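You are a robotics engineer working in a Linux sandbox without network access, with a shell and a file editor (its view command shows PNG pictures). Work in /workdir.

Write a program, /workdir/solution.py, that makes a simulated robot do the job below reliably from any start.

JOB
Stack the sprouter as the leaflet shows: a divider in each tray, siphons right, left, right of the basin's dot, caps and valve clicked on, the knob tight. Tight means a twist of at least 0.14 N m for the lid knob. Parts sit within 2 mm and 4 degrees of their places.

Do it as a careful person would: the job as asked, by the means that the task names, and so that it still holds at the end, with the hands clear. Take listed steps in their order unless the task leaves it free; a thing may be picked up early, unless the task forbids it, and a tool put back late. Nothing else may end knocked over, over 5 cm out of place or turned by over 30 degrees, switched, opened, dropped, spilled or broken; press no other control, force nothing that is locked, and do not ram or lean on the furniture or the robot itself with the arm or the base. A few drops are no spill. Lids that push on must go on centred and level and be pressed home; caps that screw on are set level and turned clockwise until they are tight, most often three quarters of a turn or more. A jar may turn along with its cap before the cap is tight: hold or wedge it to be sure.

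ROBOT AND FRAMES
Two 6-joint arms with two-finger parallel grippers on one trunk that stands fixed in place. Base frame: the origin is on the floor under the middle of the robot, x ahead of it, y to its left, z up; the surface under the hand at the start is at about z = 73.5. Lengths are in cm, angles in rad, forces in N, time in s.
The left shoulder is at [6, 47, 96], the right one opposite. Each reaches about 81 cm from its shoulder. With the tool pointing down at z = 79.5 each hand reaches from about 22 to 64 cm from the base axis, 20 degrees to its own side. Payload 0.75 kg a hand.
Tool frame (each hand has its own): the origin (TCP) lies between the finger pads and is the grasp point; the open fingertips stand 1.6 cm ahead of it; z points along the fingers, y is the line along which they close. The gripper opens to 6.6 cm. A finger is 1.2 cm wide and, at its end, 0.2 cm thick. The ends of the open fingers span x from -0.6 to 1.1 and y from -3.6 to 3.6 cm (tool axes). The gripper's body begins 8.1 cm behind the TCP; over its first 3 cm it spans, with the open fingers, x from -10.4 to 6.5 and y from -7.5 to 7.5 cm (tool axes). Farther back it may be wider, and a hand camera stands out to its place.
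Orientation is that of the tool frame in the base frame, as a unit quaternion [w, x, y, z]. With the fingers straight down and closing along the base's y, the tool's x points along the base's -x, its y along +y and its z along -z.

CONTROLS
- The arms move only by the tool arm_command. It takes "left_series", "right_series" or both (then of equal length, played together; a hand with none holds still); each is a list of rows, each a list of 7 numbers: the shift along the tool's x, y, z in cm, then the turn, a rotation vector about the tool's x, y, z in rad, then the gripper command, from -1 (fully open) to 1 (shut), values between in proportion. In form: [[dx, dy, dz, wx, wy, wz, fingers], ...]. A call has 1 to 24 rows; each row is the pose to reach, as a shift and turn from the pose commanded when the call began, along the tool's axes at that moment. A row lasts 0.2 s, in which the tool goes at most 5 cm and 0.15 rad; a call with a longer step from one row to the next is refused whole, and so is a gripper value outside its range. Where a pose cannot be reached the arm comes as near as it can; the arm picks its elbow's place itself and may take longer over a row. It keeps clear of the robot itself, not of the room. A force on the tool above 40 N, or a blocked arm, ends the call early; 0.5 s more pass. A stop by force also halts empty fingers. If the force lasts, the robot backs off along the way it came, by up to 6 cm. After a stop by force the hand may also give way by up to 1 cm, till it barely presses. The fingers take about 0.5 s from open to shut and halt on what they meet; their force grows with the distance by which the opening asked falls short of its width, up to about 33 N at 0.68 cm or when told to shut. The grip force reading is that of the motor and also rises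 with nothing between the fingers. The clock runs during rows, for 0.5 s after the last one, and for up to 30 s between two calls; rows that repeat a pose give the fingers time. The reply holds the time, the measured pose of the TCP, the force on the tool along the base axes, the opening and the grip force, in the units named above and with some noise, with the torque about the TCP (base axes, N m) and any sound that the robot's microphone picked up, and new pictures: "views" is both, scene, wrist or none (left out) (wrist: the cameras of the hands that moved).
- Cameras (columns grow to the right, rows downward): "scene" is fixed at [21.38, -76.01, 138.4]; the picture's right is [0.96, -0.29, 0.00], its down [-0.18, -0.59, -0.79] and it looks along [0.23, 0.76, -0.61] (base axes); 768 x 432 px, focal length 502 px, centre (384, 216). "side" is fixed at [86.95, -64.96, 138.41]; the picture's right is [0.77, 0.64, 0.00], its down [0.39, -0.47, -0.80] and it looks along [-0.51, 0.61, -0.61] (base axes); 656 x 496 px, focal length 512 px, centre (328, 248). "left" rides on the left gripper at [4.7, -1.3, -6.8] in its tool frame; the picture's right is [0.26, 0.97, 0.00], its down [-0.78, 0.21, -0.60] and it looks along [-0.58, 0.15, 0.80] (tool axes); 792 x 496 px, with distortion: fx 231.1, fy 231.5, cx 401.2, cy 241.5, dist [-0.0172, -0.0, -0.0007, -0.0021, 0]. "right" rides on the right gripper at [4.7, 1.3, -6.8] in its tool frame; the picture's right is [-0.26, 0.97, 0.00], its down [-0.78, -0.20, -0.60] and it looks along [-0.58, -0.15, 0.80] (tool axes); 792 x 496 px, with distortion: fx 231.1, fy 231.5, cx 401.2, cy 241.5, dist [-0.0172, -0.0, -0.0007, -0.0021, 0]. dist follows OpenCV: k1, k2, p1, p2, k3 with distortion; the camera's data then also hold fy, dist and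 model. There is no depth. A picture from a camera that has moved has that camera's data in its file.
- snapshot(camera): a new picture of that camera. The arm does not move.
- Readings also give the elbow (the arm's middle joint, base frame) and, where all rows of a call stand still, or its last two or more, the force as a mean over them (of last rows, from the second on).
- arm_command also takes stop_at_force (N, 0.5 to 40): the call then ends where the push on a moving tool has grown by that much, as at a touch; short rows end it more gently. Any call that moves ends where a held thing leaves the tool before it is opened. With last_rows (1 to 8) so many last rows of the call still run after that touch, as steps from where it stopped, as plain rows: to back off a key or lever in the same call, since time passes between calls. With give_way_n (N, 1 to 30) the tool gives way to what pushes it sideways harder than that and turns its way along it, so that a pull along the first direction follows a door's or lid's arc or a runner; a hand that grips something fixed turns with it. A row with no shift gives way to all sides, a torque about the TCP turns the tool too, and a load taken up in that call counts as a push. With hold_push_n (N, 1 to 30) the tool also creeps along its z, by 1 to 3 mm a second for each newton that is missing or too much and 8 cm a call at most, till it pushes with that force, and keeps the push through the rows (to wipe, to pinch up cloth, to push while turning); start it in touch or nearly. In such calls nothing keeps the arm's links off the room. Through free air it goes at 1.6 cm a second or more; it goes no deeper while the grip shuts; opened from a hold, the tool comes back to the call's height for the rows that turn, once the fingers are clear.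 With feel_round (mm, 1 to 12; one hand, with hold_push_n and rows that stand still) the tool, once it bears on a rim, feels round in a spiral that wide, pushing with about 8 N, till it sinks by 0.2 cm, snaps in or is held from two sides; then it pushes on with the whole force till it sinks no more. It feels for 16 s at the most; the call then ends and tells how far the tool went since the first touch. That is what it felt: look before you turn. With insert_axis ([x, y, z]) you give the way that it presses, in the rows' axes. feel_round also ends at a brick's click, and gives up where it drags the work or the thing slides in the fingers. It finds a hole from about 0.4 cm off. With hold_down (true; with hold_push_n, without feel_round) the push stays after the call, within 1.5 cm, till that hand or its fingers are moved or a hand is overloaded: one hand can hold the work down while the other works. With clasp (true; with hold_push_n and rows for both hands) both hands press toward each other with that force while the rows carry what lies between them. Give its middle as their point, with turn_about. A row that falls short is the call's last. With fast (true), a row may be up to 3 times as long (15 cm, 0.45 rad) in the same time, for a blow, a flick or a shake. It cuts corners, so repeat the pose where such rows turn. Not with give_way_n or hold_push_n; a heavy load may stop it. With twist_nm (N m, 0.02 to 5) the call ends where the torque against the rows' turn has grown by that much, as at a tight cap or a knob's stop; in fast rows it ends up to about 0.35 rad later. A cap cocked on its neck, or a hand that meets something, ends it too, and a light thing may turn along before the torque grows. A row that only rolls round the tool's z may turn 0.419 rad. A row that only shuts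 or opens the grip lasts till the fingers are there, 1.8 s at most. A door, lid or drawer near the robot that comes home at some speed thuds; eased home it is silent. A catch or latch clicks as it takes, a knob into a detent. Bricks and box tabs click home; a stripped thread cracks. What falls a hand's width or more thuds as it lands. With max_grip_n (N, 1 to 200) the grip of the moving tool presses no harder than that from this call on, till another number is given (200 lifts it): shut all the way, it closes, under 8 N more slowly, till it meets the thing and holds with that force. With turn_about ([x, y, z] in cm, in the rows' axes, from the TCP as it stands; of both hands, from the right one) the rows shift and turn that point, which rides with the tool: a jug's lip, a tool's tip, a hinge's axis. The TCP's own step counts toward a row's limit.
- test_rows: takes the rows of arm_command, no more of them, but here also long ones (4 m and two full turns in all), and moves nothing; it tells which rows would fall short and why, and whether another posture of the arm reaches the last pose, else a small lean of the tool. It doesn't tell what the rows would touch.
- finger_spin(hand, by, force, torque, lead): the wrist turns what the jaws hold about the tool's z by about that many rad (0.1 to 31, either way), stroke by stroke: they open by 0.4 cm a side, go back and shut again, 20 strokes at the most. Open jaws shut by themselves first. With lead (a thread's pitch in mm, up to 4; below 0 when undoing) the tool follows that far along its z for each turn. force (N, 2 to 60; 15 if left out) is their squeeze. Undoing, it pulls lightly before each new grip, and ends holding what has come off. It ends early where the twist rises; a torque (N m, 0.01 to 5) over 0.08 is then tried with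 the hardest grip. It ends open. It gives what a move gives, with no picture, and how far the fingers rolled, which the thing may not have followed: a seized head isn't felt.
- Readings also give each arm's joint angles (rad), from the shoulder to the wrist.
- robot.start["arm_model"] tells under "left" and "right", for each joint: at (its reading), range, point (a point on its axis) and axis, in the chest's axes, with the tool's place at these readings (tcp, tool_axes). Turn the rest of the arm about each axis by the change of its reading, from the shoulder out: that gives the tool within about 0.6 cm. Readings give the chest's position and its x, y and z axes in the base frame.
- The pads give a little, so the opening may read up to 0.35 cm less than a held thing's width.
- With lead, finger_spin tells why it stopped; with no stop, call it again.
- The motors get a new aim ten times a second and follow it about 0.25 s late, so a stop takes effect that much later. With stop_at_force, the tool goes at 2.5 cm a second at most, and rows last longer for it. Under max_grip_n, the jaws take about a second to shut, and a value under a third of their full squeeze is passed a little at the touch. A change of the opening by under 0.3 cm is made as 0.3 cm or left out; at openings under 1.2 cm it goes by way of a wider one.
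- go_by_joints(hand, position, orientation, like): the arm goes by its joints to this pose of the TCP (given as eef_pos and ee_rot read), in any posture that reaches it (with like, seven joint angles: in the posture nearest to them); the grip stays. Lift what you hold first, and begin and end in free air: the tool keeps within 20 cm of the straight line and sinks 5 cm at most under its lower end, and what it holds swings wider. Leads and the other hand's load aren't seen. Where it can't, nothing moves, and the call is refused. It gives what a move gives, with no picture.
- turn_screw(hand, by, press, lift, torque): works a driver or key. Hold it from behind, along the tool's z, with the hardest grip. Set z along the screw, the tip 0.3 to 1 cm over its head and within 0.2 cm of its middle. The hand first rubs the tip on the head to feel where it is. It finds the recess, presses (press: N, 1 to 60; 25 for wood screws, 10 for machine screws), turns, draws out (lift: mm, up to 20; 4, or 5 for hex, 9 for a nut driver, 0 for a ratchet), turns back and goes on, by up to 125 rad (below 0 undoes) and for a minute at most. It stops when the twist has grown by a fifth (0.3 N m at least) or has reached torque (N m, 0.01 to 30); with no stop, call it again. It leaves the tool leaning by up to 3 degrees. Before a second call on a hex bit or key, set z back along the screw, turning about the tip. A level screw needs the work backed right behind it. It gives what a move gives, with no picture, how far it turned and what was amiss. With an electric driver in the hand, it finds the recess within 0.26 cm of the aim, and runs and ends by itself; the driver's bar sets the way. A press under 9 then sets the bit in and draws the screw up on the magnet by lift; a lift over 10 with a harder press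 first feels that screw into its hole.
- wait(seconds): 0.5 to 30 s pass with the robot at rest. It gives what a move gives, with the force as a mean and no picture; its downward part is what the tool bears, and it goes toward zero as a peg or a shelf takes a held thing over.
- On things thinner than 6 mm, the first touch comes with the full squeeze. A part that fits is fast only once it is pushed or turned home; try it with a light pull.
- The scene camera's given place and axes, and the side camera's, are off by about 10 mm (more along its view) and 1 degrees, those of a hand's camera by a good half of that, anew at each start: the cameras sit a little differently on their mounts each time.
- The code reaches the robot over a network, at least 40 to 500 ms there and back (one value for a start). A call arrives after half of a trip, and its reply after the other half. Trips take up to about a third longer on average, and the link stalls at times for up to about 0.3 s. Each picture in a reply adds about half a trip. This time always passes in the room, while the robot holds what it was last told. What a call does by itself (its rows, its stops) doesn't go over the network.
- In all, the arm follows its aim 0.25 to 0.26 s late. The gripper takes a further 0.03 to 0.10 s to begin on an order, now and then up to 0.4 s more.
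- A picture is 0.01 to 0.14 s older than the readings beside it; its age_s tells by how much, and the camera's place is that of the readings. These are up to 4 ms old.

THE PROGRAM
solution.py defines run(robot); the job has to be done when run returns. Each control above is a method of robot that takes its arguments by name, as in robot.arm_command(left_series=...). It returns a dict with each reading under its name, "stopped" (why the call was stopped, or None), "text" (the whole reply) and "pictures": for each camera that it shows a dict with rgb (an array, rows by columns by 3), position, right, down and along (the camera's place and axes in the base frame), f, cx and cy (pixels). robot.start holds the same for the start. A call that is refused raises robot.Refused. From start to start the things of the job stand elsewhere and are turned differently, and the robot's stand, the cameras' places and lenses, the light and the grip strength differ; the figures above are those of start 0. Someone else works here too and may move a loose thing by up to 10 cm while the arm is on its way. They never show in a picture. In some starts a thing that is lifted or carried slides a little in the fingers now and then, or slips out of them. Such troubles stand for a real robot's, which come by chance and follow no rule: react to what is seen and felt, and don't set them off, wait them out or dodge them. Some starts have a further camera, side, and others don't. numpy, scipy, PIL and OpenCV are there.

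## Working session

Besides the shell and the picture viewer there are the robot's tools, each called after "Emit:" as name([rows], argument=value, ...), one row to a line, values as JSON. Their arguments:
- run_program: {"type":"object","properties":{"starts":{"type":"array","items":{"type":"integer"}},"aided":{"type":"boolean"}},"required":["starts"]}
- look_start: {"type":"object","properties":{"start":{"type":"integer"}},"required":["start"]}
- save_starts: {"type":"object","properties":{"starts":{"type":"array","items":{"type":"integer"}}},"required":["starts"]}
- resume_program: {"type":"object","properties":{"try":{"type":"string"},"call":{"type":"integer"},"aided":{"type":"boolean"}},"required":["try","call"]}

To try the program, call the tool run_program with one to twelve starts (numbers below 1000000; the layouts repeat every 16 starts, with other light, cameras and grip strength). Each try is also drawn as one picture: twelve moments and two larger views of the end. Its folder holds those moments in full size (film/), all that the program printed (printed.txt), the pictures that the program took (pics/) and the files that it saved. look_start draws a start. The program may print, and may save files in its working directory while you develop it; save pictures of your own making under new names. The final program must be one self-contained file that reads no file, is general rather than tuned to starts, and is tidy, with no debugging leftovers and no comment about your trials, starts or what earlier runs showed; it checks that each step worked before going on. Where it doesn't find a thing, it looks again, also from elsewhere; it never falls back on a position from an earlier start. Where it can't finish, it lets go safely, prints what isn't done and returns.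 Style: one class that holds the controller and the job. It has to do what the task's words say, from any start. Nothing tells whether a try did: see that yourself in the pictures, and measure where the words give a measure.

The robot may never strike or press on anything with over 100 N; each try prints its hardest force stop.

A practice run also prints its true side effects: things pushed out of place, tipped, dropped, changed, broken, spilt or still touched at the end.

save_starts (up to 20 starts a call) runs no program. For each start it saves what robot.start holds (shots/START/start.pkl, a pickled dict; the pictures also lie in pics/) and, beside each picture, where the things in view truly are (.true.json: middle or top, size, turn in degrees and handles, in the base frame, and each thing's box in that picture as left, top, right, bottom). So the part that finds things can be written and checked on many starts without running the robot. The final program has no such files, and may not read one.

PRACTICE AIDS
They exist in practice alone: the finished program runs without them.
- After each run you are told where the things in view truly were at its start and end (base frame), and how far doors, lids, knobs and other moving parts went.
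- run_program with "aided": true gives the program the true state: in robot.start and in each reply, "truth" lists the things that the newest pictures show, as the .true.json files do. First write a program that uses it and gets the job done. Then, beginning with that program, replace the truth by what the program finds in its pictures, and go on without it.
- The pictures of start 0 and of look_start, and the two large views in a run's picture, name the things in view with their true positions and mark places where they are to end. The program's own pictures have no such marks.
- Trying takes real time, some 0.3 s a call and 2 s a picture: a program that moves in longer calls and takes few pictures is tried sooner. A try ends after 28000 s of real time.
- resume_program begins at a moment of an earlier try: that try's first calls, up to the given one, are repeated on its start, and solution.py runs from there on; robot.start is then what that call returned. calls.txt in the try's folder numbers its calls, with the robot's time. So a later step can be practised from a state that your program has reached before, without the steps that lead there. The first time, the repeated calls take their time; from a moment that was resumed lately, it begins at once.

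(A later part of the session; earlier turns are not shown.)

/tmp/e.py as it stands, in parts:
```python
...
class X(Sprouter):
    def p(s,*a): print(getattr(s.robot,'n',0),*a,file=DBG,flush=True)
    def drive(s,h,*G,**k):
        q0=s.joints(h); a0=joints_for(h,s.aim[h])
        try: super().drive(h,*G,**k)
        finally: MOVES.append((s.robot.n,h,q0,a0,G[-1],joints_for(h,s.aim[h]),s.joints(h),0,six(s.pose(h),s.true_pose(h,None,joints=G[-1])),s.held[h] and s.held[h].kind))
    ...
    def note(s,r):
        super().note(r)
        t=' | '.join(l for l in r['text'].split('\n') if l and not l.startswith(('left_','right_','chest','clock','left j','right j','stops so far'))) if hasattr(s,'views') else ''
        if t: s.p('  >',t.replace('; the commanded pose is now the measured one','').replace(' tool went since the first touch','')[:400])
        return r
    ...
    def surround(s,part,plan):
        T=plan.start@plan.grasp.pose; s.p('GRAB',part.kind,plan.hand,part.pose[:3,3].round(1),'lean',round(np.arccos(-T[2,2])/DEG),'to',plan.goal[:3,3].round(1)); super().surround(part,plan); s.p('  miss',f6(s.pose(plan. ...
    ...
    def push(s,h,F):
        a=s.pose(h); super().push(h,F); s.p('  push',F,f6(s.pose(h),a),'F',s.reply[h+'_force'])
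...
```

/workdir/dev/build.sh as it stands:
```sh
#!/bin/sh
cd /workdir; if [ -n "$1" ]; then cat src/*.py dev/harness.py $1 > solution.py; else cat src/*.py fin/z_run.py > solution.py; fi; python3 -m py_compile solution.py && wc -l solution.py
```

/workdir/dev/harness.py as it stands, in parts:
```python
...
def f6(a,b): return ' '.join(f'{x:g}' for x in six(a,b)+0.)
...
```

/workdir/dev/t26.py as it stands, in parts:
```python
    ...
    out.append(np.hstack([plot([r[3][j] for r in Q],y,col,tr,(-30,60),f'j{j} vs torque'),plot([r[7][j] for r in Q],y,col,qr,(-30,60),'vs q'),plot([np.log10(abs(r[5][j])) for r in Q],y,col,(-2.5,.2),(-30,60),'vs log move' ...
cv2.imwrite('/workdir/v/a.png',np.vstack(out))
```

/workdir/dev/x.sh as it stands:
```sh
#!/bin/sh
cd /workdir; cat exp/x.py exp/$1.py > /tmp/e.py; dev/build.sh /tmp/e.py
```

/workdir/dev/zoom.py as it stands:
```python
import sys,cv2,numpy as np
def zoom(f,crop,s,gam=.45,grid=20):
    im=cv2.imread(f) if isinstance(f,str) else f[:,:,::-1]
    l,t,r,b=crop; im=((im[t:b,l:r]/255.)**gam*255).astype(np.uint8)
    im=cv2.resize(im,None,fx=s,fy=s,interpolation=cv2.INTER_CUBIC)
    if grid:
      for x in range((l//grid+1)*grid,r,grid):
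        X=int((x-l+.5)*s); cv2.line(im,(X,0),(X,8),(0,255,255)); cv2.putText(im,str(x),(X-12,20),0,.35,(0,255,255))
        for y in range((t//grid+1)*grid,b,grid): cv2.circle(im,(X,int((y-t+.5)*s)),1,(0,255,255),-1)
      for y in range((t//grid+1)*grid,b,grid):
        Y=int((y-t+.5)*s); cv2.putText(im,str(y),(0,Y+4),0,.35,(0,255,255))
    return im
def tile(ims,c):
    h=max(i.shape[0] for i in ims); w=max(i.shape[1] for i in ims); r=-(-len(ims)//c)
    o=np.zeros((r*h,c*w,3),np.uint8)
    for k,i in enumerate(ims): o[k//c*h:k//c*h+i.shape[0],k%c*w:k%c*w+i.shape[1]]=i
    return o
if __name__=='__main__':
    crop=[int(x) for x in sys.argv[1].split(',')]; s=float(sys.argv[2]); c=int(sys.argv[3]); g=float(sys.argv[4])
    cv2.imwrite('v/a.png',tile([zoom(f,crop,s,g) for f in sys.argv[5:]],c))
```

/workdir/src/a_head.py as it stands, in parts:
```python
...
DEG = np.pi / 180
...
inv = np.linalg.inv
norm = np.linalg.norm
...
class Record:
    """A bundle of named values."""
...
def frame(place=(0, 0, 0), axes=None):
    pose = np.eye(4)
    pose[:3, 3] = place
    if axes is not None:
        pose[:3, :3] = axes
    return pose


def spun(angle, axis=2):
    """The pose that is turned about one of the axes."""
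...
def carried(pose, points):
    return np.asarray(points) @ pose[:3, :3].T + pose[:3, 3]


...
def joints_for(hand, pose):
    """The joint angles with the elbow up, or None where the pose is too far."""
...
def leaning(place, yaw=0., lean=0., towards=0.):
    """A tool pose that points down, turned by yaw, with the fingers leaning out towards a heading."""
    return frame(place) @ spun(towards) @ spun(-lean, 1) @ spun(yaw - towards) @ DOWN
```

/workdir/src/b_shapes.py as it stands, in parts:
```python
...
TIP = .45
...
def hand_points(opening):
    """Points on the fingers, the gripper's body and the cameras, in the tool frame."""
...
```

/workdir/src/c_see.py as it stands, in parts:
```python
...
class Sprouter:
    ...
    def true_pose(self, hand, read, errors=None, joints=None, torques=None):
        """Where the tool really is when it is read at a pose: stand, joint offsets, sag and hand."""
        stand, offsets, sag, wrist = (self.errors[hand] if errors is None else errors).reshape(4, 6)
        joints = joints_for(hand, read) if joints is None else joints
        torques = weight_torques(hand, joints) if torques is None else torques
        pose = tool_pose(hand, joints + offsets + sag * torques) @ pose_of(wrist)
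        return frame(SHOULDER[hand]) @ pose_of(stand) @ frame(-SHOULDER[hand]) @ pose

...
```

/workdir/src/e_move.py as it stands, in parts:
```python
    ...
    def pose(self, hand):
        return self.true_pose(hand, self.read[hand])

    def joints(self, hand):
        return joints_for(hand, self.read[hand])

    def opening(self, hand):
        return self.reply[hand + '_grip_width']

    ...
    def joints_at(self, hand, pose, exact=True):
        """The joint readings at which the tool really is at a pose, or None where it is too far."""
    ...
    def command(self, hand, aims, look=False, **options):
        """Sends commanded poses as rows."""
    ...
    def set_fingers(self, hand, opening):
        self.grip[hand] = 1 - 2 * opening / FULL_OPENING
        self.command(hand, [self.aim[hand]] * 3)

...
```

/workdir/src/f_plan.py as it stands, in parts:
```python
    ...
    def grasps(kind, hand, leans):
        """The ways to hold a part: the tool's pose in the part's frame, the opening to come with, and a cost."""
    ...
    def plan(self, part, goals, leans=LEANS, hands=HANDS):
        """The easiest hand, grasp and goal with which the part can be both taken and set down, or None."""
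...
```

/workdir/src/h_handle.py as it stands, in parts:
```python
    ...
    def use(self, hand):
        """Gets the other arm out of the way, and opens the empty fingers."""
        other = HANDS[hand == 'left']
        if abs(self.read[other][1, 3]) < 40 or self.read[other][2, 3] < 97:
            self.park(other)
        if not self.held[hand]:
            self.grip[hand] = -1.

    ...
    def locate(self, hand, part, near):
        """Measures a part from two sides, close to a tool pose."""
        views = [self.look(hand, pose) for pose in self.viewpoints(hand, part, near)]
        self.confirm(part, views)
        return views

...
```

```bash
cd /workdir; cut -c1-330 runs/016_start9/dbg.txt
```

```text
607 wrist errors {'left': array([-0.09,  0.02, -0.01, -0.  , -0.  ,  0.  ]), 'right': array([-0.09,  0.05, -0.06,  0.  , -0.  ,  0.  ])}
608 TEST (42, -20, 84) 0 41 0 every row is in reach
609 TEST (42, -20, 84) 0 41 -6 right hand would fall short: row 17, 18, 19, 20, 21, 22, 23, 24 (row 17: the arm would meet the robot's body; short by 1.1 cm and 0.0 rad; no clear posture reaches the last pose from here)
610 TEST (42, -20, 84) 180 41 0 every row is in reach
611 TEST (42, -20, 84) 180 41 -6 right hand would fall short: row 11, 12, 13, 14, 15, 16, 17, 18, 19, 20, 21, 22, 23, 24 (row 11: the arm would meet the robot's body; short by 1.1 cm and 0.0 rad; no clear posture reaches the last pose from here)
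612 TEST (42, -20, 84) 90 41 0 right hand would fall short: row 20, 21, 22, 23, 24 (row 20: the arm would meet the robot's body; short by 1.1 cm and 0.0 rad; no clear posture reaches the last pose from here)
613 TEST (42, -20, 84) 90 41 -6 right hand would fall short: row 15, 16, 17, 18, 19, 20, 21, 22, 23, 24 (row 15: the arm would meet the robot's body; short by 0.9 cm and 0.0 rad; no clear posture reaches the last pose from here)
614 TEST (36, -30, 84) 0 0 0 right hand would fall short: row 20, 21, 22, 23, 24 (row 20: the arm would meet the robot's body; short by 0.9 cm and 0.0 rad; no clear posture reaches the last pose from here)
615 TEST (36, -30, 84) 0 0 -6 right hand would fall short: row 18, 19, 20, 21, 22, 23, 24 (row 18: the arm would meet the robot's body; short by 0.6 cm and 0.0 rad; no clear posture reaches the last pose from here)
616 TEST (36, -30, 84) 180 0 0 right hand would fall short: row 20, 21, 22, 23, 24 (row 20: the arm would meet the robot's body; short by 0.4 cm and 0.0 rad; no clear posture reaches the last pose from here)
617 TEST (36, -30, 84) 180 0 -6 right hand would fall short: row 18, 19, 20, 21, 22, 23, 24 (row 18: the arm would meet the robot's body; short by 0.5 cm and 0.0 rad; no clear posture reaches the last pose from here)
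618 TEST (36, -30, 84) 90 0 0 right hand would fall short: row 17, 18, 19, 20, 21, 22, 23, 24 (row 17: the arm would meet the robot's body; short by 0.8 cm and 0.0 rad; no clear posture reaches the last pose from here)
619 TEST (36, -30, 84) 90 0 -6 right hand would fall short: row 15, 16, 17, 18, 19, 20, 21, 22, 23, 24 (row 15: the arm would meet the robot's body; short by 0.7 cm and 0.0 rad; no clear posture reaches the last pose from here)
622   fit knob/2 0.50 seen 2.0: 0.5 0.2 -1.1 0
622 GRAB knob right [33.6 -0.  94.5] lean 0 to [33.6 -0.  94.5]
624   fit knob/1 0.45 seen 1.0: 2.2 1 1 0.4
625   miss 0.3 0.2 -0.6 0.1 0 -0.1
627   push 8 -0.3 -0.1 -0.7 -0.1 0.1 0 F [0.4, 0.2, 7.5]
627 start q5 -2.399 lag [-1.2 -5.8  8.2  1.3 -4.7 -0.8] -0.3 -0.1 -0.8 -0.1 0.1 -0.1 F [0.4, 0.2, 7.5] M [0.12, -0.03, -0.01] w 3.03 [('asin', [34.1, 0.4, 75.5], -87.0), (' lid', [34.1, 0.3, 92.0], 3.0), ('knob', [34.1, 0.3, 94.5], -130.0)]
628 roll q5 -2.156 lag [-1.2 -4.7  6.5  1.5 -5.3 -7.7] -0.2 0.5 -0.9 0 0.1 -14 F [3.2, 6.5, 13.6] M [-0.06, 0.18, 0.05] w 3.03 [('asin', [34.1, 0.4, 75.5], -87.0), (' lid', [34.1, 0.3, 92.0], 3.0), ('knob', [34.1, 0.3, 94.5], -144.0)]
629 roll q5 -1.905 lag [-1.2 -1.1 -0.   1.8  0.1 -7.2] -0.3 0.8 -0.9 -0.2 0.2 -28.3 F [3.6, 5.7, 12.0] M [0.06, 0.03, 0.05] w 3.03 [('asin', [34.1, 0.4, 75.5], -87.0), (' lid', [34.1, 0.3, 92.0], 3.0), ('knob', [34.1, 0.3, 94.5], -158.0)]
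630 roll q5 -1.657 lag [-0.4 -1.9  2.1  0.1 -2.6 -9.1] -0.3 1.3 -1.1 -0.2 0.1 -42.5 F [2.7, 5.6, 11.5] M [0.11, -0.01, 0.06] w 3.03 [('asin', [34.1, 0.4, 75.5], -87.0), (' lid', [34.1, 0.3, 92.0], 3.0), ('knob', [34.1, 0.3, 94.5], -172.0)]
631 roll q5 -1.41 lag [ -1.2  -0.6  -0.3   2.3  -0.5 -11.5] -0.3 1.5 -1.1 -0.3 0.3 -56.7 F [1.3, 1.2, 9.0] M [0.12, -0.09, 0.01] w 3.03 [('asin', [34.1, 0.4, 75.5], -87.0), (' lid', [34.1, 0.3, 92.0], 3.0), ('knob', [34.1, 0.3, 94.5], 173.0)]
632 roll q5 -1.158 lag [ -0.9  -6.6  11.    1.3 -10.3  -9.7] -0.2 1.7 -1.2 0 0.2 -71.2 F [4.7, 8.4, 13.9] M [-0.18, 0.14, 0.04] w 3.03 [('asin', [34.1, 0.4, 75.5], -87.0), (' lid', [34.1, 0.3, 92.0], 3.0), ('knob', [34.1, 0.3, 94.5], 159.0)]
633 roll q5 -0.909 lag [ -1.3  -6.5  10.9   2.2  -9.1 -11.3] -0.2 1.7 -1.2 -0.2 0.3 -85.4 F [-1.2, -0.3, 6.4] M [0.2, -0.21, 0.03] w 3.03 [('asin', [34.1, 0.4, 75.5], -87.0), (' lid', [34.1, 0.3, 92.0], 3.0), ('knob', [34.1, 0.3, 94.5], 145.0)]
634 roll q5 -0.658 lag [ -1.4  -6.2  10.6   1.8  -8.6 -10.3] 0.1 1.8 -1.3 -0.2 0.3 -99.8 F [-4.7, -8.2, 4.2] M [0.32, -0.41, 0.02] w 3.03 [('asin', [34.1, 0.4, 75.5], -87.0), (' lid', [34.1, 0.3, 92.0], 3.0), ('knob', [34.1, 0.3, 94.5], 130.0)]
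635 roll q5 -0.405 lag [ -0.7  -8.5  15.1  -0.4 -12.3  -6.4] 0.3 1.8 -1.4 -0.1 0.3 -114.3 F [5.0, 8.0, 12.6] M [-0.26, 0.06, 0.04] w 3.03 [('asin', [34.1, 0.4, 75.5], -87.0), (' lid', [34.1, 0.2, 92.0], 3.0), ('knob', [34.1, 0.2, 94.5], 116.0)]
636 roll q5 -0.153 lag [ -0.5  -9.6  16.8  -1.6 -12.6  -5.1] 0.6 1.5 -1.3 -0.1 0.3 -128.7 F [-3.1, -5.0, 5.5] M [0.16, -0.22, 0.04] w 3.03 [('asin', [34.1, 0.4, 75.5], -87.0), (' lid', [34.1, 0.2, 92.0], 3.0), ('knob', [34.1, 0.2, 94.5], 101.0)]
637 roll q5 0.095 lag [-0.7 -4.2  7.1 -1.6 -4.  -6.4] 0.9 1.5 -1.4 -0.4 0.1 -143 F [-0.9, -0.5, 8.7] M [-0.01, -0.02, 0.02] w 3.03 [('asin', [34.1, 0.4, 75.5], -87.0), (' lid', [34.1, 0.2, 92.0], 3.0), ('knob', [34.1, 0.2, 94.5], 87.0)]
638 roll q5 0.348 lag [-0.8 -6.1 10.6 -1.2 -6.4 -3.7] 1.1 1.4 -1.4 -0.4 0.2 -157.4 F [0.3, 1.5, 8.4] M [-0.04, 0.09, 0.08] w 3.03 [('asin', [34.1, 0.4, 75.5], -87.0), (' lid', [34.1, 0.2, 92.0], 3.0), ('knob', [34.1, 0.2, 94.5], 73.0)]
639 roll q5 0.599 lag [-0.6 -6.2 10.8 -1.8 -6.6 -3.2] 1.3 1.2 -1.4 -0.3 0.2 -171.8 F [-0.6, -1.7, 6.5] M [0.19, 0.05, 0.03] w 3.03 [('asin', [34.1, 0.4, 75.5], -87.0), (' lid', [34.1, 0.2, 92.0], 3.0), ('knob', [34.1, 0.2, 94.5], 58.0)]
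640 roll q5 0.848 lag [-0.7 -2.8  4.9 -1.5 -1.9 -4.1] 1.6 1.2 -1.5 0.4 -0.1 173.9 F [2.3, 3.1, 10.2] M [0.1, 0.17, 0.04] w 3.03 [('asin', [34.1, 0.4, 75.5], -87.0), (' lid', [34.1, 0.2, 92.0], 3.0), ('knob', [34.1, 0.2, 94.5], 44.0)]
641 roll q5 1.096 lag [-0.9 -4.3  7.7 -0.9 -4.5 -5.9] 1.7 1 -1.5 0.4 -0.2 159.7 F [0.5, 0.6, 8.1] M [0.16, 0.04, 0.04] w 3.03 [('asin', [34.1, 0.4, 75.5], -87.0), (' lid', [34.1, 0.2, 92.0], 3.0), ('knob', [34.1, 0.2, 94.5], 30.0)]
642 roll q5 1.347 lag [-1.  -4.2  7.9 -1.  -5.  -4.9] 1.9 0.7 -1.6 0.3 -0.2 145.3 F [1.2, 0.5, 9.4] M [0.13, 0.07, 0.03] w 3.03 [('asin', [34.1, 0.4, 75.5], -87.0), (' lid', [34.1, 0.3, 92.0], 3.0), ('knob', [34.1, 0.3, 94.4], 15.0)]
643 roll q5 1.595 lag [-1.1 -4.6  8.7 -0.6 -6.1 -6.8] 1.9 0.6 -1.6 0.3 -0.2 131.1 F [2.1, 2.3, 8.7] M [0.04, 0.0, 0.03] w 3.03 [('asin', [34.1, 0.4, 75.5], -87.0), (' lid', [34.1, 0.3, 92.0], 3.0), ('knob', [34.1, 0.3, 94.4], 1.0)]
644 roll q5 1.846 lag [-0.4 -2.1  4.2 -2.5 -2.1 -5.4] 1.8 0.3 -1.7 0.1 0 116.7 F [-1.2, -0.5, 7.4] M [0.22, -0.1, 0.03] w 3.03 [('asin', [34.1, 0.4, 75.5], -87.0), (' lid', [34.1, 0.3, 92.0], 3.0), ('knob', [34.1, 0.3, 94.4], -13.0)]
645 roll q5 2.095 lag [-0.9 -4.5  8.8 -1.2 -6.2 -7.1] 1.7 0.1 -1.7 0.1 -0.1 102.5 F [-1.7, -2.2, 6.4] M [0.19, -0.1, 0.02] w 3.03 [('asin', [34.1, 0.4, 75.5], -87.0), (' lid', [34.1, 0.3, 92.0], 3.0), ('knob', [34.1, 0.3, 94.4], -27.0)]
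646 roll q5 2.344 lag [-0.1  0.2  0.3 -3.2  1.  -8. ] 1.6 0 -1.8 -0.1 0.1 88.3 F [2.4, 3.7, 12.4] M [-0.09, 0.07, 0.05] w 3.03 [('asin', [34.1, 0.4, 75.5], -87.0), (' lid', [34.1, 0.3, 92.0], 2.0), ('knob', [34.1, 0.3, 94.4], -42.0)]
647 roll q5 2.594 lag [ 0.  -0.   0.8 -2.9 -0.3 -8.3] 1.4 0 -1.8 -0.1 0 73.9 F [3.9, 5.5, 10.8] M [-0.09, 0.02, 0.03] w 3.03 [('asin', [34.1, 0.4, 75.5], -87.0), (' lid', [34.1, 0.3, 92.0], 2.0), ('knob', [34.1, 0.3, 94.4], -56.0)]
648 roll q5 2.843 lag [-0.1 -3.   6.2 -2.4 -4.5 -9. ] 1 -0.2 -1.8 -0.1 -0.1 59.7 F [4.6, 6.6, 12.1] M [-0.17, 0.14, 0.06] w 3.03 [('asin', [34.1, 0.4, 75.5], -87.0), (' lid', [34.1, 0.3, 92.0], 2.0), ('knob', [34.1, 0.3, 94.4], -70.0)]
651 again q5 -1.947 lag [ -0.2   2.8  22.3   0.8 -12.7   0.9] -1.4 -0.4 -9.7 -0.9 0.4 -25.9 F [1.7, 2.8, 3.9] M [-0.16, 0.07, -0.05] w 3.03 [('asin', [34.1, 0.4, 75.5], -87.0), (' lid', [34.1, 0.2, 92.0], 3.0), ('knob', [34.1, 0.2, 94.4], -70.0)]
652 roll q5 -1.71 lag [  0.1   8.4  12.    1.5  -4.8 -11.9] -1.5 0.3 -9.7 -1.2 0.4 -39.5 F [5.2, 8.5, 8.8] M [-0.03, 0.11, 0.04] w 3.03 [('asin', [34.1, 0.4, 75.5], -87.0), (' lid', [34.1, 0.2, 92.0], 3.0), ('knob', [34.1, 0.2, 94.4], -84.0)]
653 roll q5 -1.464 lag [  0.    6.   16.1   2.2  -8.3 -15.9] -1.6 0.5 -9.6 -1.2 0.3 -53.6 F [1.0, 2.7, 3.7] M [0.07, -0.07, 0.04] w 3.03 [('asin', [34.1, 0.4, 75.5], -87.0), (' lid', [34.1, 0.2, 92.1], 3.0), ('knob', [34.1, 0.2, 94.4], -98.0)]
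654 roll q5 -1.207 lag [-0.3  5.6 16.9  2.7 -9.3 -8.6] -1.4 0.8 -9.6 -1.2 0.2 -68.3 F [-3.2, -6.1, 0.5] M [0.29, -0.22, 0.0] w 3.03 [('asin', [34.1, 0.4, 75.5], -87.0), (' lid', [34.1, 0.2, 92.1], 3.0), ('knob', [34.1, 0.2, 94.4], -112.0)]
655 roll q5 -0.957 lag [-0.4  9.  12.3  1.8 -7.  -8.5] -0.9 1.2 -10.1 -1.3 0.1 -82.7 F [4.4, 9.2, 7.7] M [0.0, -0.11, 0.03] w 3.03 [('asin', [34.1, 0.4, 75.5], -87.0), (' lid', [34.0, 0.2, 92.0], 3.0), ('knob', [34.0, 0.2, 94.4], -127.0)]
656 roll q5 -0.708 lag [-0.4  8.5 13.1  1.4 -8.4 -9.3] -0.6 1.5 -10.1 -1.3 0 -96.9 F [4.7, 8.2, 4.9] M [-0.01, -0.02, 0.04] w 3.03 [('asin', [34.1, 0.4, 75.5], -87.0), (' lid', [34.0, 0.2, 92.0], 2.0), ('knob', [34.0, 0.2, 94.4], -141.0)]
657 roll q5 -0.464 lag [ -1.6   6.5  16.8   3.9 -10.  -15.6] -0.4 1.2 -10.1 -1.4 0 -111 F [-1.3, -2.8, 0.1] M [0.18, -0.1, 0.02] w 3.03 [('asin', [34.1, 0.4, 75.5], -87.0), (' lid', [34.0, 0.2, 92.0], 2.0), ('knob', [34.0, 0.2, 94.4], -155.0)]
658 roll q5 -0.209 lag [ -0.6   7.5  14.7   2.1  -5.8 -11.3] -0.5 1 -10 -1.6 -0.3 -125.5 F [2.9, 4.2, 4.0] M [-0.01, 0.43, 0.08] w 3.03 [('asin', [34.1, 0.4, 75.5], -87.0), (' lid', [34.0, 0.1, 92.1], 3.0), ('knob', [34.0, 0.1, 94.4], -170.0)]
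659 roll q5 0.042 lag [-1.6  7.7 15.   4.1 -7.  -9.4] -0.1 1.1 -10.2 -1.6 -0.4 -140 F [5.6, 9.8, 7.9] M [-0.09, 0.38, 0.06] w 3.03 [('asin', [34.1, 0.4, 75.5], -87.0), (' lid', [34.0, 0.2, 92.0], 3.0), ('knob', [34.0, 0.2, 94.4], 176.0)]
660 roll q5 0.294 lag [-1.4  8.3 13.5  3.4 -5.2 -7.6] 0.2 0.9 -10.1 -1.7 -0.6 -154.4 F [0.0, -0.7, 2.4] M [0.31, 0.28, 0.05] w 3.03 [('asin', [34.1, 0.4, 75.5], -87.0), (' lid', [34.0, 0.2, 92.1], 3.0), ('knob', [34.0, 0.2, 94.4], 162.0)]
661 roll q5 0.544 lag [-1.6  9.5 11.4  3.5 -3.5 -7.7] 0.5 0.8 -10.1 -1.7 -0.9 -168.7 F [-1.9, -1.8, 1.4] M [0.25, 0.14, 0.02] w 3.03 [('asin', [34.1, 0.4, 75.5], -87.0), (' lid', [34.0, 0.2, 92.1], 3.0), ('knob', [34.0, 0.2, 94.4], 148.0)]
662 roll q5 0.795 lag [-0.7  6.2 16.4  1.2 -7.4 -6.6] 0.6 0.5 -9.8 1.3 1 176.9 F [2.3, 3.1, 3.3] M [0.06, 0.25, 0.08] w 3.03 [('asin', [34.1, 0.4, 75.5], -87.0), (' lid', [34.0, 0.2, 92.1], 3.0), ('knob', [34.0, 0.2, 94.4], 133.0)]
663 roll q5 1.046 lag [-0.7  6.7 15.8  0.8 -8.3 -6. ] 0.9 0.5 -9.9 1 1 162.6 F [6.6, 9.5, 8.2] M [0.26, 0.2, 0.05] w 3.03 [('asin', [34.1, 0.4, 75.5], -87.0), (' lid', [34.0, 0.2, 92.1], 3.0), ('knob', [34.0, 0.2, 94.4], 119.0)]
664 roll q5 1.288 lag [ -1.5   4.6  18.6   2.6  -9.2 -14.1] 0.9 0 -9.6 0.9 0.9 148.7 F [-4.2, -6.6, 0.2] M [0.25, -0.23, 0.03] w 3.03 [('asin', [34.1, 0.4, 75.5], -87.0), (' lid', [34.0, 0.2, 92.1], 3.0), ('knob', [34.0, 0.2, 94.5], 105.0)]
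665 roll q5 1.536 lag [ -2.    6.   15.8   4.3  -7.  -15.6] 0.9 -0.2 -9.5 0.8 1 134.4 F [-2.3, -3.7, 1.0] M [0.24, -0.2, 0.0] w 3.03 [('asin', [34.1, 0.4, 75.5], -87.0), (' lid', [34.0, 0.2, 92.2], 3.0), ('knob', [34.0, 0.2, 94.5], 91.0)]
666 roll q5 1.792 lag [-0.6  6.7 12.5  0.3 -3.6 -9.7] 0.9 -0.5 -8.9 0.3 1 119.8 F [-0.1, -1.8, 1.0] M [-0.1, 0.04, 0.01] w 3.03 [('asin', [34.1, 0.4, 75.5], -87.0), (' lid', [34.0, 0.2, 92.2], 3.0), ('knob', [34.0, 0.2, 94.5], 76.0)]
667 roll q5 2.037 lag [ -1.    8.2  15.4   1.4 -10.4 -14.8] 1.2 -0.1 -10.6 0.2 0.9 105.8 F [5.0, 8.3, 7.5] M [0.12, -0.27, -0.01] w 3.03 [('asin', [34.1, 0.4, 75.5], -87.0), (' lid', [34.0, 0.3, 92.1], 2.0), ('knob', [34.0, 0.3, 94.4], 62.0)]
668 roll q5 2.291 lag [ -0.6   9.2  13.2   0.8  -8.1 -10.6] 0.9 -0.3 -10.5 0 0.9 91.2 F [3.3, 4.8, 3.6] M [0.14, -0.15, 0.01] w 3.03 [('asin', [34.1, 0.4, 75.5], -87.0), (' lid', [34.0, 0.3, 92.1], 2.0), ('knob', [34.0, 0.3, 94.4], 48.0)]
669 roll q5 2.542 lag [ -1.2   7.1  17.7   3.  -10.2  -9.5] 0.4 -0.7 -10.7 -0.1 0.9 76.8 F [3.3, 5.6, 5.0] M [-0.11, -0.03, 0.0] w 3.03 [('asin', [34.1, 0.4, 75.5], -87.0), (' lid', [34.0, 0.3, 92.1], 2.0), ('knob', [34.0, 0.3, 94.4], 33.0)]
670 roll q5 2.789 lag [ -1.1   5.2  22.2   3.3 -14.5 -12.9] 0.1 -0.8 -11 -0.2 0.8 62.7 F [5.1, 8.1, 8.6] M [-0.2, 0.07, 0.09] w 3.03 [('asin', [34.1, 0.4, 75.5], -87.0), (' lid', [34.0, 0.3, 92.0], 2.0), ('knob', [34.0, 0.3, 94.4], 19.0)]
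673 again q5 -2.001 lag [ 0.2  5.4 19.3 -1.3 -6.1 -2.7] -1.5 -1.2 -10.2 -1.3 0.4 -22.8 F [-4.8, -6.6, -1.0] M [0.1, -0.13, -0.03] w 3.03 [('asin', [34.1, 0.4, 75.5], -87.0), (' lid', [34.0, 0.1, 92.1], 3.0), ('knob', [34.0, 0.1, 94.4], 20.0)]
```

```bash
cd /workdir && cat > exp/e10.py <<'E'
def job(S):
    knob=S.stack[-1]; h='right'
    grasp=S.grasps('knob',h,(0,))[0]; grasp.pose=grasp.pose@frame((TIP,0,0))
    def over():
        q=S.joints_at(h,knob.pose@grasp.pose); q[5]=-2.5
        return Record(hand=h,grasp=grasp,start=S.true_pose(h,None,joints=q)@inv(grasp.pose),goal=knob.pose)
    S.use(h); S.locate(h,knob,over().start@grasp.pose); plan=over(); S.surround(knob,plan)
    def show(tag):
        r=S.reply; S.p(tag,r['clock'],'q5',S.joints(h)[5].round(3),'lag',((S.joints(h)-joints_for(h,S.aim[h]))*1000).round(0)[[1,5]],f6(S.pose(h),plan.start@grasp.pose),'F',r[h+'_force'][2],'M',r[h+'_moment'][2],'w',S.opening(h),[(t['name'][-4:],t['centre'],t['yaw']) for t in r.get('truth') or [] if t['name'] in('lid knob','sprouter lid','sprouter basin')])
    for stroke in range(8):
        S.set_fingers(h,0); S.push(h,6)
        a=S.aim[h]; S.command(h,[a@spun(.25*k) for k in range(1,21)],look=True,twist_nm=.13); show('stroke')
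        if S.reply['stopped']: break
        S.drive(h,S.joints(h),free=False); S.set_fingers(h,4.6); a=S.aim[h]; S.command(h,[a@spun(-5/13*k) for k in range(1,14)]); show('back')
    S.push(h,8)
    for k in range(24):
        a=S.aim[h]; S.command(h,[a@spun(.015*(1+k//8)*j) for j in (1,2,2,2)],look=True); show('step')
        if k%4==0: S.note(S.robot.wait(seconds=.5)); show('wait')
        if 'crack' in S.heard or S.joints(h)[5]>3: break
E
dev/x.sh e10
```

```text
1648 solution.py
```

Emit:
resume_program(try="015_start9", call=607, aided=true)

```text
start 9: the program ran to its end; ended at 1630 s after 57 calls; force stops 0; side effects: spr knob is still touched; picture: runs/017_start9/film.png
truly, at the start (base frame, cm): sprouter basin middle [48.7, 5.0, 75.5], turned -72.0 degrees; seed tray middle [36.6, 25.8, 76.3], turned -95.0 degrees; tray divider middle [53.5, -31.4, 75.6], turned -76.0 degrees; seed tray middle [34.7, 43.7, 76.3], turned 179.0 degrees; tray divider middle [54.3, -34.8, 75.6], turned -76.0 degrees; seed tray middle [51.5, 24.6, 76.3], turned -95.0 degrees; tray divider middle [55.1, -38.2, 75.6], turned -76.0 degrees; water tank middle [56.3, 47.2, 76.6], turned 22.0 degrees; sprouter lid middle [48.8, -13.0, 75.9], turned 41.0 degrees; siphon cap middle [37.7, -20.5, 75.3], turned 6.0 degrees; siphon cap middle [33.7, -23.5, 75.3], turned 35.0 degrees; siphon cap middle [40.8, -32.1, 75.3], turned 53.0 degrees; drip valve middle [26.5, -21.4, 74.5], turned -162.0 degrees; lid knob middle [32.4, -30.1, 75.9], turned 77.0 degrees; sprouter parts board middle [46.3, -29.5, 74.4], turned -76.0 degrees; sprouter parts board middle [44.7, 32.5, 74.0], turned -95.0 degrees
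truly, at the end (base frame, cm): sprouter basin middle [33.9, 0.4, 75.5], turned -97.0 degrees; seed tray middle [33.9, 0.4, 78.8], turned -98.0 degrees; seed tray middle [33.9, 0.4, 85.0], turned -99.0 degrees; seed tray middle [33.9, 0.4, 81.9], turned 81.0 degrees; water tank middle [33.9, 0.4, 88.6], turned -100.0 degrees; sprouter lid middle [33.9, 0.4, 92.1], turned -10.0 degrees; lid knob middle [33.9, 0.4, 94.1], turned -144.0 degrees; sprouter parts board middle [44.7, 32.5, 74.0], turned -95.0 degrees; sprouter parts board middle [46.4, -29.5, 74.4], turned -76.0 degrees
nearest checkpoint ['/workdir/runs/015_start9/ck_knob14_607_1527.1_28.32_3.55.pkl'] 1527.1
```

```bash
cd /workdir; cut -c1-260 runs/017_start9/dbg.txt
```

```text
610   fit knob/2 0.41 seen 2.0: 0.5 0.1 -0.9 0
610 GRAB knob right [33.6 -0.  94.5] lean 0 to [33.6 -0.  94.5]
612   fit knob/1 0.49 seen 1.0: 2 1.4 0.6 0.4
614   miss 0.4 -0.1 -2.6 0 0.2 -0.1
616   push 6 -0.1 0.1 -0.4 -0.1 0 0 F [2.0, 3.8, 11.9]
617 stroke 1548.5 q5 2.491 lag [ -1. -10.] 2 0 -3.2 0 -0.1 74 F 4.3 M 0.03 w 3.03 [('asin', [34.1, 0.4, 75.5], -87.0), (' lid', [34.2, 0.3, 92.1], 3.0), ('knob', [34.2, 0.3, 94.4], -56.0)]
620 back 1554.1 q5 -2.503 lag [12.  4.] 0.8 -0.9 -2.2 -0.4 -0.2 0.2 F -3.4 M -0.05 w 4.62 [('asin', [34.1, 0.4, 75.5], -87.0), (' lid', [34.2, 0.3, 92.0], 3.0), ('knob', [34.2, 0.3, 94.4], -56.0)]
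622   push 6 0 0.1 -0.3 -0.1 -0.1 0 F [-4.7, -7.2, 2.3]
623 stroke 1561.5 q5 2.488 lag [-5. -9.] 1.8 -0.8 -3.3 -0.3 0 74.2 F 5.5 M 0.03 w 3.03 [('asin', [34.1, 0.4, 75.5], -87.0), (' lid', [34.2, 0.2, 92.0], 3.0), ('knob', [34.2, 0.2, 94.4], 18.0)]
626 back 1567.0 q5 -2.504 lag [10.  7.] 1.5 -1.5 0.5 -0.3 -0.4 0.1 F -3.1 M 0.0 w 4.62 [('asin', [34.1, 0.4, 75.5], -87.0), (' lid', [34.2, 0.2, 92.0], 3.0), ('knob', [34.2, 0.2, 94.4], 18.0)]
628   push 6 -0.1 0.4 -0.3 -0.1 0 0 F [-6.1, -9.6, 2.6]
629 stroke 1574.3 q5 2.484 lag [-3. -8.] 1.7 -0.7 -0.1 -0.2 -0.1 74.5 F 2.1 M 0.0 w 3.03 [('asin', [34.1, 0.4, 75.5], -87.0), (' lid', [34.2, 0.2, 92.0], 3.0), ('knob', [34.2, 0.2, 94.3], 92.0)]
632 back 1580.0 q5 -2.505 lag [10.  9.] 1.2 -0.1 3.7 0 -0.7 0.4 F 1.9 M -0.02 w 4.62 [('asin', [34.1, 0.4, 75.5], -87.0), (' lid', [34.2, 0.2, 92.0], 3.0), ('knob', [34.2, 0.2, 94.3], 92.0)]
634   push 6 0 0 -0.2 0 0 0 F [-5.2, -7.5, 1.3]
635 stroke 1587.5 q5 2.48 lag [ -3. -10.] 1.3 -0.7 1.2 -0.3 -0.3 74.8 F 2.4 M 0.06 w 3.03 [('asin', [34.1, 0.4, 75.5], -87.0), (' lid', [34.1, 0.1, 92.0], 3.0), ('knob', [34.1, 0.1, 94.2], 166.0)]
638 back 1593.2 q5 -2.517 lag [14.  2.] 0.1 -1 -0.6 -0.4 -0.4 1.1 F 0.9 M 0.02 w 4.62 [('asin', [34.1, 0.4, 75.5], -87.0), (' lid', [34.1, 0.2, 92.0], 3.0), ('knob', [34.1, 0.2, 94.2], 166.0)]
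640   push 6 -0.1 0 -1 0 0 0 F [-4.6, -7.0, 0.7]
641   > stopped in row 20 (right hand): the torque grew by the amount asked
641 stroke 1601.1 q5 2.453 lag [0. 0.] 1.1 -1.2 -1.7 -0.6 0.2 76.3 F 6.8 M -0.05 w 3.03 [('asin', [34.1, 0.4, 75.5], -87.0), (' lid', [34.1, 0.2, 92.0], 3.0), ('knob', [34.1, 0.2, 94.1], -119.0)]
642   push 8 -0.1 0.1 2.1 0 0 0.2 F [-6.0, -11.1, 0.2]
643 step 1603.6 q5 2.459 lag [ -3. -26.] 1 -0.9 0.5 -0.5 0.3 76 F 0.0 M 0.1 w 3.03 [('asin', [34.1, 0.4, 75.5], -87.0), (' lid', [34.1, 0.2, 92.2], 2.0), ('knob', [34.1, 0.2, 94.3], -119.0)]
644 wait 1604.7 q5 2.462 lag [ -3. -23.] 1.1 -0.8 0.5 -0.5 0.3 75.8 F 0.3 M 0.05 w 3.03 [('asin', [34.1, 0.4, 75.5], -87.0), (' lid', [34.1, 0.2, 92.2], 2.0), ('knob', [34.1, 0.2, 94.3], -119.0)]
645 step 1606.1 q5 2.481 lag [ -4. -34.] 1.2 -0.3 0.1 -0.5 0 74.8 F 1.9 M 0.2 w 3.03 [('asin', [34.1, 0.4, 75.5], -87.0), (' lid', [34.1, 0.3, 92.2], 1.0), ('knob', [34.1, 0.3, 94.3], -120.0)]
646 step 1607.5 q5 2.511 lag [ -2. -34.] 1.3 0.2 0 -0.5 0 73.1 F 0.5 M 0.22 w 3.03 [('asin', [34.1, 0.4, 75.5], -87.0), (' lid', [34.1, 0.3, 92.2], 1.0), ('knob', [34.1, 0.3, 94.3], -122.0)]
647 step 1608.8 q5 2.537 lag [ -4. -38.] 1.4 0.2 -1.6 -0.4 0 71.5 F -0.4 M 0.22 w 3.03 [('asin', [34.1, 0.4, 75.5], -87.0), (' lid', [34.1, 0.3, 92.1], 1.0), ('knob', [34.1, 0.3, 94.1], -123.0)]
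648 step 1610.2 q5 2.563 lag [ -4. -42.] 1.2 0.2 -1.5 -0.5 0 70.1 F 0.6 M 0.25 w 3.03 [('asin', [34.1, 0.4, 75.5], -87.0), (' lid', [34.1, 0.3, 92.1], 1.0), ('knob', [34.1, 0.3, 94.1], -125.0)]
649 wait 1611.3 q5 2.563 lag [ -4. -42.] 1.2 0.2 -1.5 -0.5 0 70.1 F 0.6 M 0.29 w 3.03 [('asin', [34.1, 0.4, 75.5], -87.0), (' lid', [34.1, 0.3, 92.1], 1.0), ('knob', [34.1, 0.3, 94.1], -125.0)]
650 step 1612.7 q5 2.593 lag [ -5. -42.] 1.2 0.1 -1.5 -0.5 -0.1 68.4 F 0.6 M 0.28 w 3.03 [('asin', [34.1, 0.4, 75.5], -87.0), (' lid', [34.1, 0.3, 92.1], 1.0), ('knob', [34.1, 0.3, 94.1], -126.0)]
651 step 1614.0 q5 2.624 lag [ -2. -41.] 1.2 0.3 -1.5 -0.5 0 66.6 F 3.7 M 0.26 w 3.03 [('asin', [34.1, 0.4, 75.5], -87.0), (' lid', [34.1, 0.3, 92.1], 0.0), ('knob', [34.1, 0.3, 94.1], -128.0)]
652 step 1615.4 q5 2.655 lag [ -3. -40.] 1.1 0.3 -1.5 -0.4 0 64.8 F 3.4 M 0.29 w 3.03 [('asin', [34.1, 0.4, 75.5], -87.0), (' lid', [34.1, 0.3, 92.1], 0.0), ('knob', [34.1, 0.3, 94.1], -130.0)]
653 step 1616.8 q5 2.716 lag [ -1. -39.] 0.4 0.2 -1.2 -0.6 0.1 61.4 F 1.7 M 0.28 w 3.03 [('asin', [34.1, 0.4, 75.5], -87.0), (' lid', [34.1, 0.3, 92.1], 0.0), ('knob', [34.1, 0.3, 94.2], -133.0)]
654 wait 1617.9 q5 2.716 lag [ -1. -39.] 0.5 0.2 -1.2 -0.6 0.1 61.4 F 0.7 M 0.28 w 3.03 [('asin', [34.1, 0.4, 75.5], -87.0), (' lid', [34.1, 0.3, 92.1], 0.0), ('knob', [34.1, 0.3, 94.2], -133.0)]
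655 step 1619.2 q5 2.759 lag [ -3. -56.] 0.3 0.7 -1.5 -0.5 -0.1 59 F 3.2 M 0.43 w 3.03 [('asin', [34.1, 0.4, 75.5], -87.0), (' lid', [34.1, 0.4, 92.1], 0.0), ('knob', [34.1, 0.4, 94.1], -134.0)]
656 step 1620.6 q5 2.811 lag [ -2. -64.] -0.3 -0.7 -0.8 -0.9 0.3 55.9 F -0.6 M 0.44 w 3.03 [('asin', [34.0, 0.3, 75.5], -90.0), (' lid', [34.0, 0.3, 92.1], -3.0), ('knob', [34.0, 0.3, 94.2], -136.0)]
657 step 1622.0 q5 2.857 lag [ -0. -78.] -0.1 -0.2 -1.1 -0.8 0.2 53.3 F 4.3 M 0.57 w 3.03 [('asin', [34.0, 0.3, 75.5], -90.0), (' lid', [34.0, 0.3, 92.1], -3.0), ('knob', [34.0, 0.3, 94.2], -136.0)]
658 step 1623.4 q5 2.932 lag [ -1. -63.] -1.4 0 -0.9 -0.9 0.2 49.2 F 0.1 M 0.5 w 3.03 [('asin', [33.9, 0.3, 75.5], -94.0), (' lid', [33.9, 0.3, 92.1], -7.0), ('knob', [33.9, 0.3, 94.2], -140.0)]
659 wait 1624.5 q5 2.932 lag [ -0. -63.] -1.4 0.1 -0.9 -0.9 0.2 49.2 F 0.2 M 0.51 w 3.03 [('asin', [33.9, 0.3, 75.5], -94.0), (' lid', [33.9, 0.3, 92.1], -7.0), ('knob', [33.9, 0.3, 94.2], -140.0)]
660 step 1625.8 q5 2.979 lag [  0. -77.] -1.7 0.2 -0.9 -0.9 0.3 46.5 F 0.1 M 0.57 w 3.03 [('asin', [33.9, 0.3, 75.5], -96.0), (' lid', [33.9, 0.3, 92.1], -9.0), ('knob', [33.9, 0.3, 94.2], -142.0)]
661   > right hand out of reach, approached as far as the arm can: row 4 (row 4: joint 6 at its end (1 is at the shoulder); short by 0.3 cm and 0.035 rad)
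661 step 1627.2 q5 2.998 lag [  -0. -117.] -1.7 0.6 -1.5 -0.6 0.3 45.4 F 2.7 M 0.49 w 3.03 [('asin', [33.9, 0.4, 75.5], -97.0), (' lid', [33.9, 0.4, 92.0], -10.0), ('knob', [33.9, 0.4, 94.1], -143.0)]
662   > right hand out of reach, approached as far as the arm can: row 2 (row 2: joint 6 at its end (1 is at the shoulder); short by 0.2 cm and 0.052 rad)
662 step 1628.2 q5 2.999 lag [   1. 6108.] -1.5 0.6 -1.7 -0.6 0.4 45.2 F 7.2 M 0.52 w 3.03 [('asin', [33.9, 0.4, 75.5], -97.0), (' lid', [33.9, 0.4, 92.0], -10.0), ('knob', [33.9, 0.4, 94.1], -143.0)]
663   > right hand out of reach, approached as far as the arm can: row 2 (row 2: joint 6 at its end (1 is at the shoulder); short by 0.2 cm and 0.087 rad)
663 step 1629.2 q5 3.003 lag [   0. 6021.] -1.3 0.5 -1.6 -0.4 0.5 45 F 6.6 M 0.55 w 3.03 [('asin', [33.9, 0.4, 75.5], -97.0), (' lid', [33.9, 0.4, 92.0], -10.0), ('knob', [33.9, 0.4, 94.1], -143.0)]
664 wait 1630.3 q5 3.002 lag [   2. 6020.] -1.4 0.5 -1.6 -0.3 0.6 45 F 6.3 M 0.49 w 3.03 [('asin', [33.9, 0.4, 75.5], -97.0), (' lid', [33.9, 0.4, 92.1], -10.0), ('knob', [33.9, 0.4, 94.1], -144.0)]
```

```bash
cd /workdir && export OMP_NUM_THREADS=1 OPENBLAS_NUM_THREADS=1
cat > /tmp/t.py <<'E'
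exec(open('/workdir/dev/off.py').read())
for (x,z,yaw,lean) in ((28.1,78,0,41),(34.1,78,180,41),(25.1,84,90,41),(29.9,78,90,41),(18.9,84,0,0),(20.6,78,0,0),(18.4,84,180,0),(20.5,78,180,0),(21.8,84,90,0),(23.7,78,90,0),(20,84,0,41),(20,84,180,41)):
    P=carried(leaning((x,-20,z),yaw*DEG,lean*DEG,0),hand_points(6.6)); out=[]
    for ex,ez in ((17.3,83.3),(16,83.3),(17,82)):
        b=np.c_[P[:,0]-ex,P[:,2]-ez]; d=norm(np.maximum(b,0),axis=1)+np.minimum(b.max(1),0); out.append(round(d.min(),1))
    print(x,z,yaw,lean,out,hand_points(6.6)[d.argmin()])
E
python3 /tmp/t.py
```

```text
28.1 78 0 41 [np.float64(-0.0), np.float64(1.3), np.float64(0.3)] [ 6.5 -2.4 -9. ]
34.1 78 180 41 [np.float64(0.4), np.float64(1.7), np.float64(0.7)] [-10.   -2.4 -13.5]
25.1 84 90 41 [np.float64(0.3), np.float64(1.1), np.float64(1.4)] [-2.08  6.14 -4.4 ]
29.9 78 90 41 [np.float64(2.0), np.float64(3.0), np.float64(2.3)] [-2.4  7.5 -7.5]
18.9 84 0 0 [np.float64(0.4), np.float64(1.6), np.float64(1.0)] [0.95 3.3  1.6 ]
20.6 78 0 0 [np.float64(0.2), np.float64(1.2), np.float64(0.9)] [ 2.74  3.52 -4.4 ]
18.4 84 180 0 [np.float64(0.7), np.float64(1.9), np.float64(1.4)] [-0.05  3.3   1.6 ]
20.5 78 180 0 [np.float64(1.0), np.float64(2.2), np.float64(1.5)] [-2.08  3.52 -4.4 ]
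21.8 84 90 0 [np.float64(0.6), np.float64(1.8), np.float64(1.4)] [-0.05  3.5   1.6 ]
23.7 78 90 0 [np.float64(0.2), np.float64(1.5), np.float64(0.7)] [-2.08  6.14 -4.4 ]
20 84 0 41 [np.float64(0.8), np.float64(1.3), np.float64(2.0)] [ 1.62  3.37 -0.8 ]
20 84 180 41 [np.float64(1.2), np.float64(1.2), np.float64(2.5)] [-10.2  -2.4  -9.5]
```

```bash
cd /workdir && export OMP_NUM_THREADS=1 OPENBLAS_NUM_THREADS=1; ls runs/015_start0/pics | grep png | tail -22 | tr '\n' ' '; cat > /tmp/t.py <<'E'
exec(open('/workdir/dev/off.py').read())
fs=sorted(glob.glob('/workdir/runs/015_start0/pics/*.png'))[-22:-6]
ims=[]
for f in fs:
    im=cv2.resize(cv2.imread(f),None,fx=.42,fy=.42,interpolation=cv2.INTER_AREA); cv2.putText(im,f.split('/')[-1][:3],(3,14),0,.5,(0,0,255),2); ims.append(im)
cv2.imwrite('/workdir/v/a.png',tile(ims,4))
E
python3 /tmp/t.py
```

```text
603_left.png 604_left.png 607_right.png 608_right.png 610_right.png 616_right.png 619_right.png 620_right.png 622_right.png 628_right.png 629_right.png 630_right.png 631_right.png 634_right.png 636_right.png 637_right.png 639_right.png 640_right.png 641_right.png 642_right.png 644_right.png 645_right.png 
```

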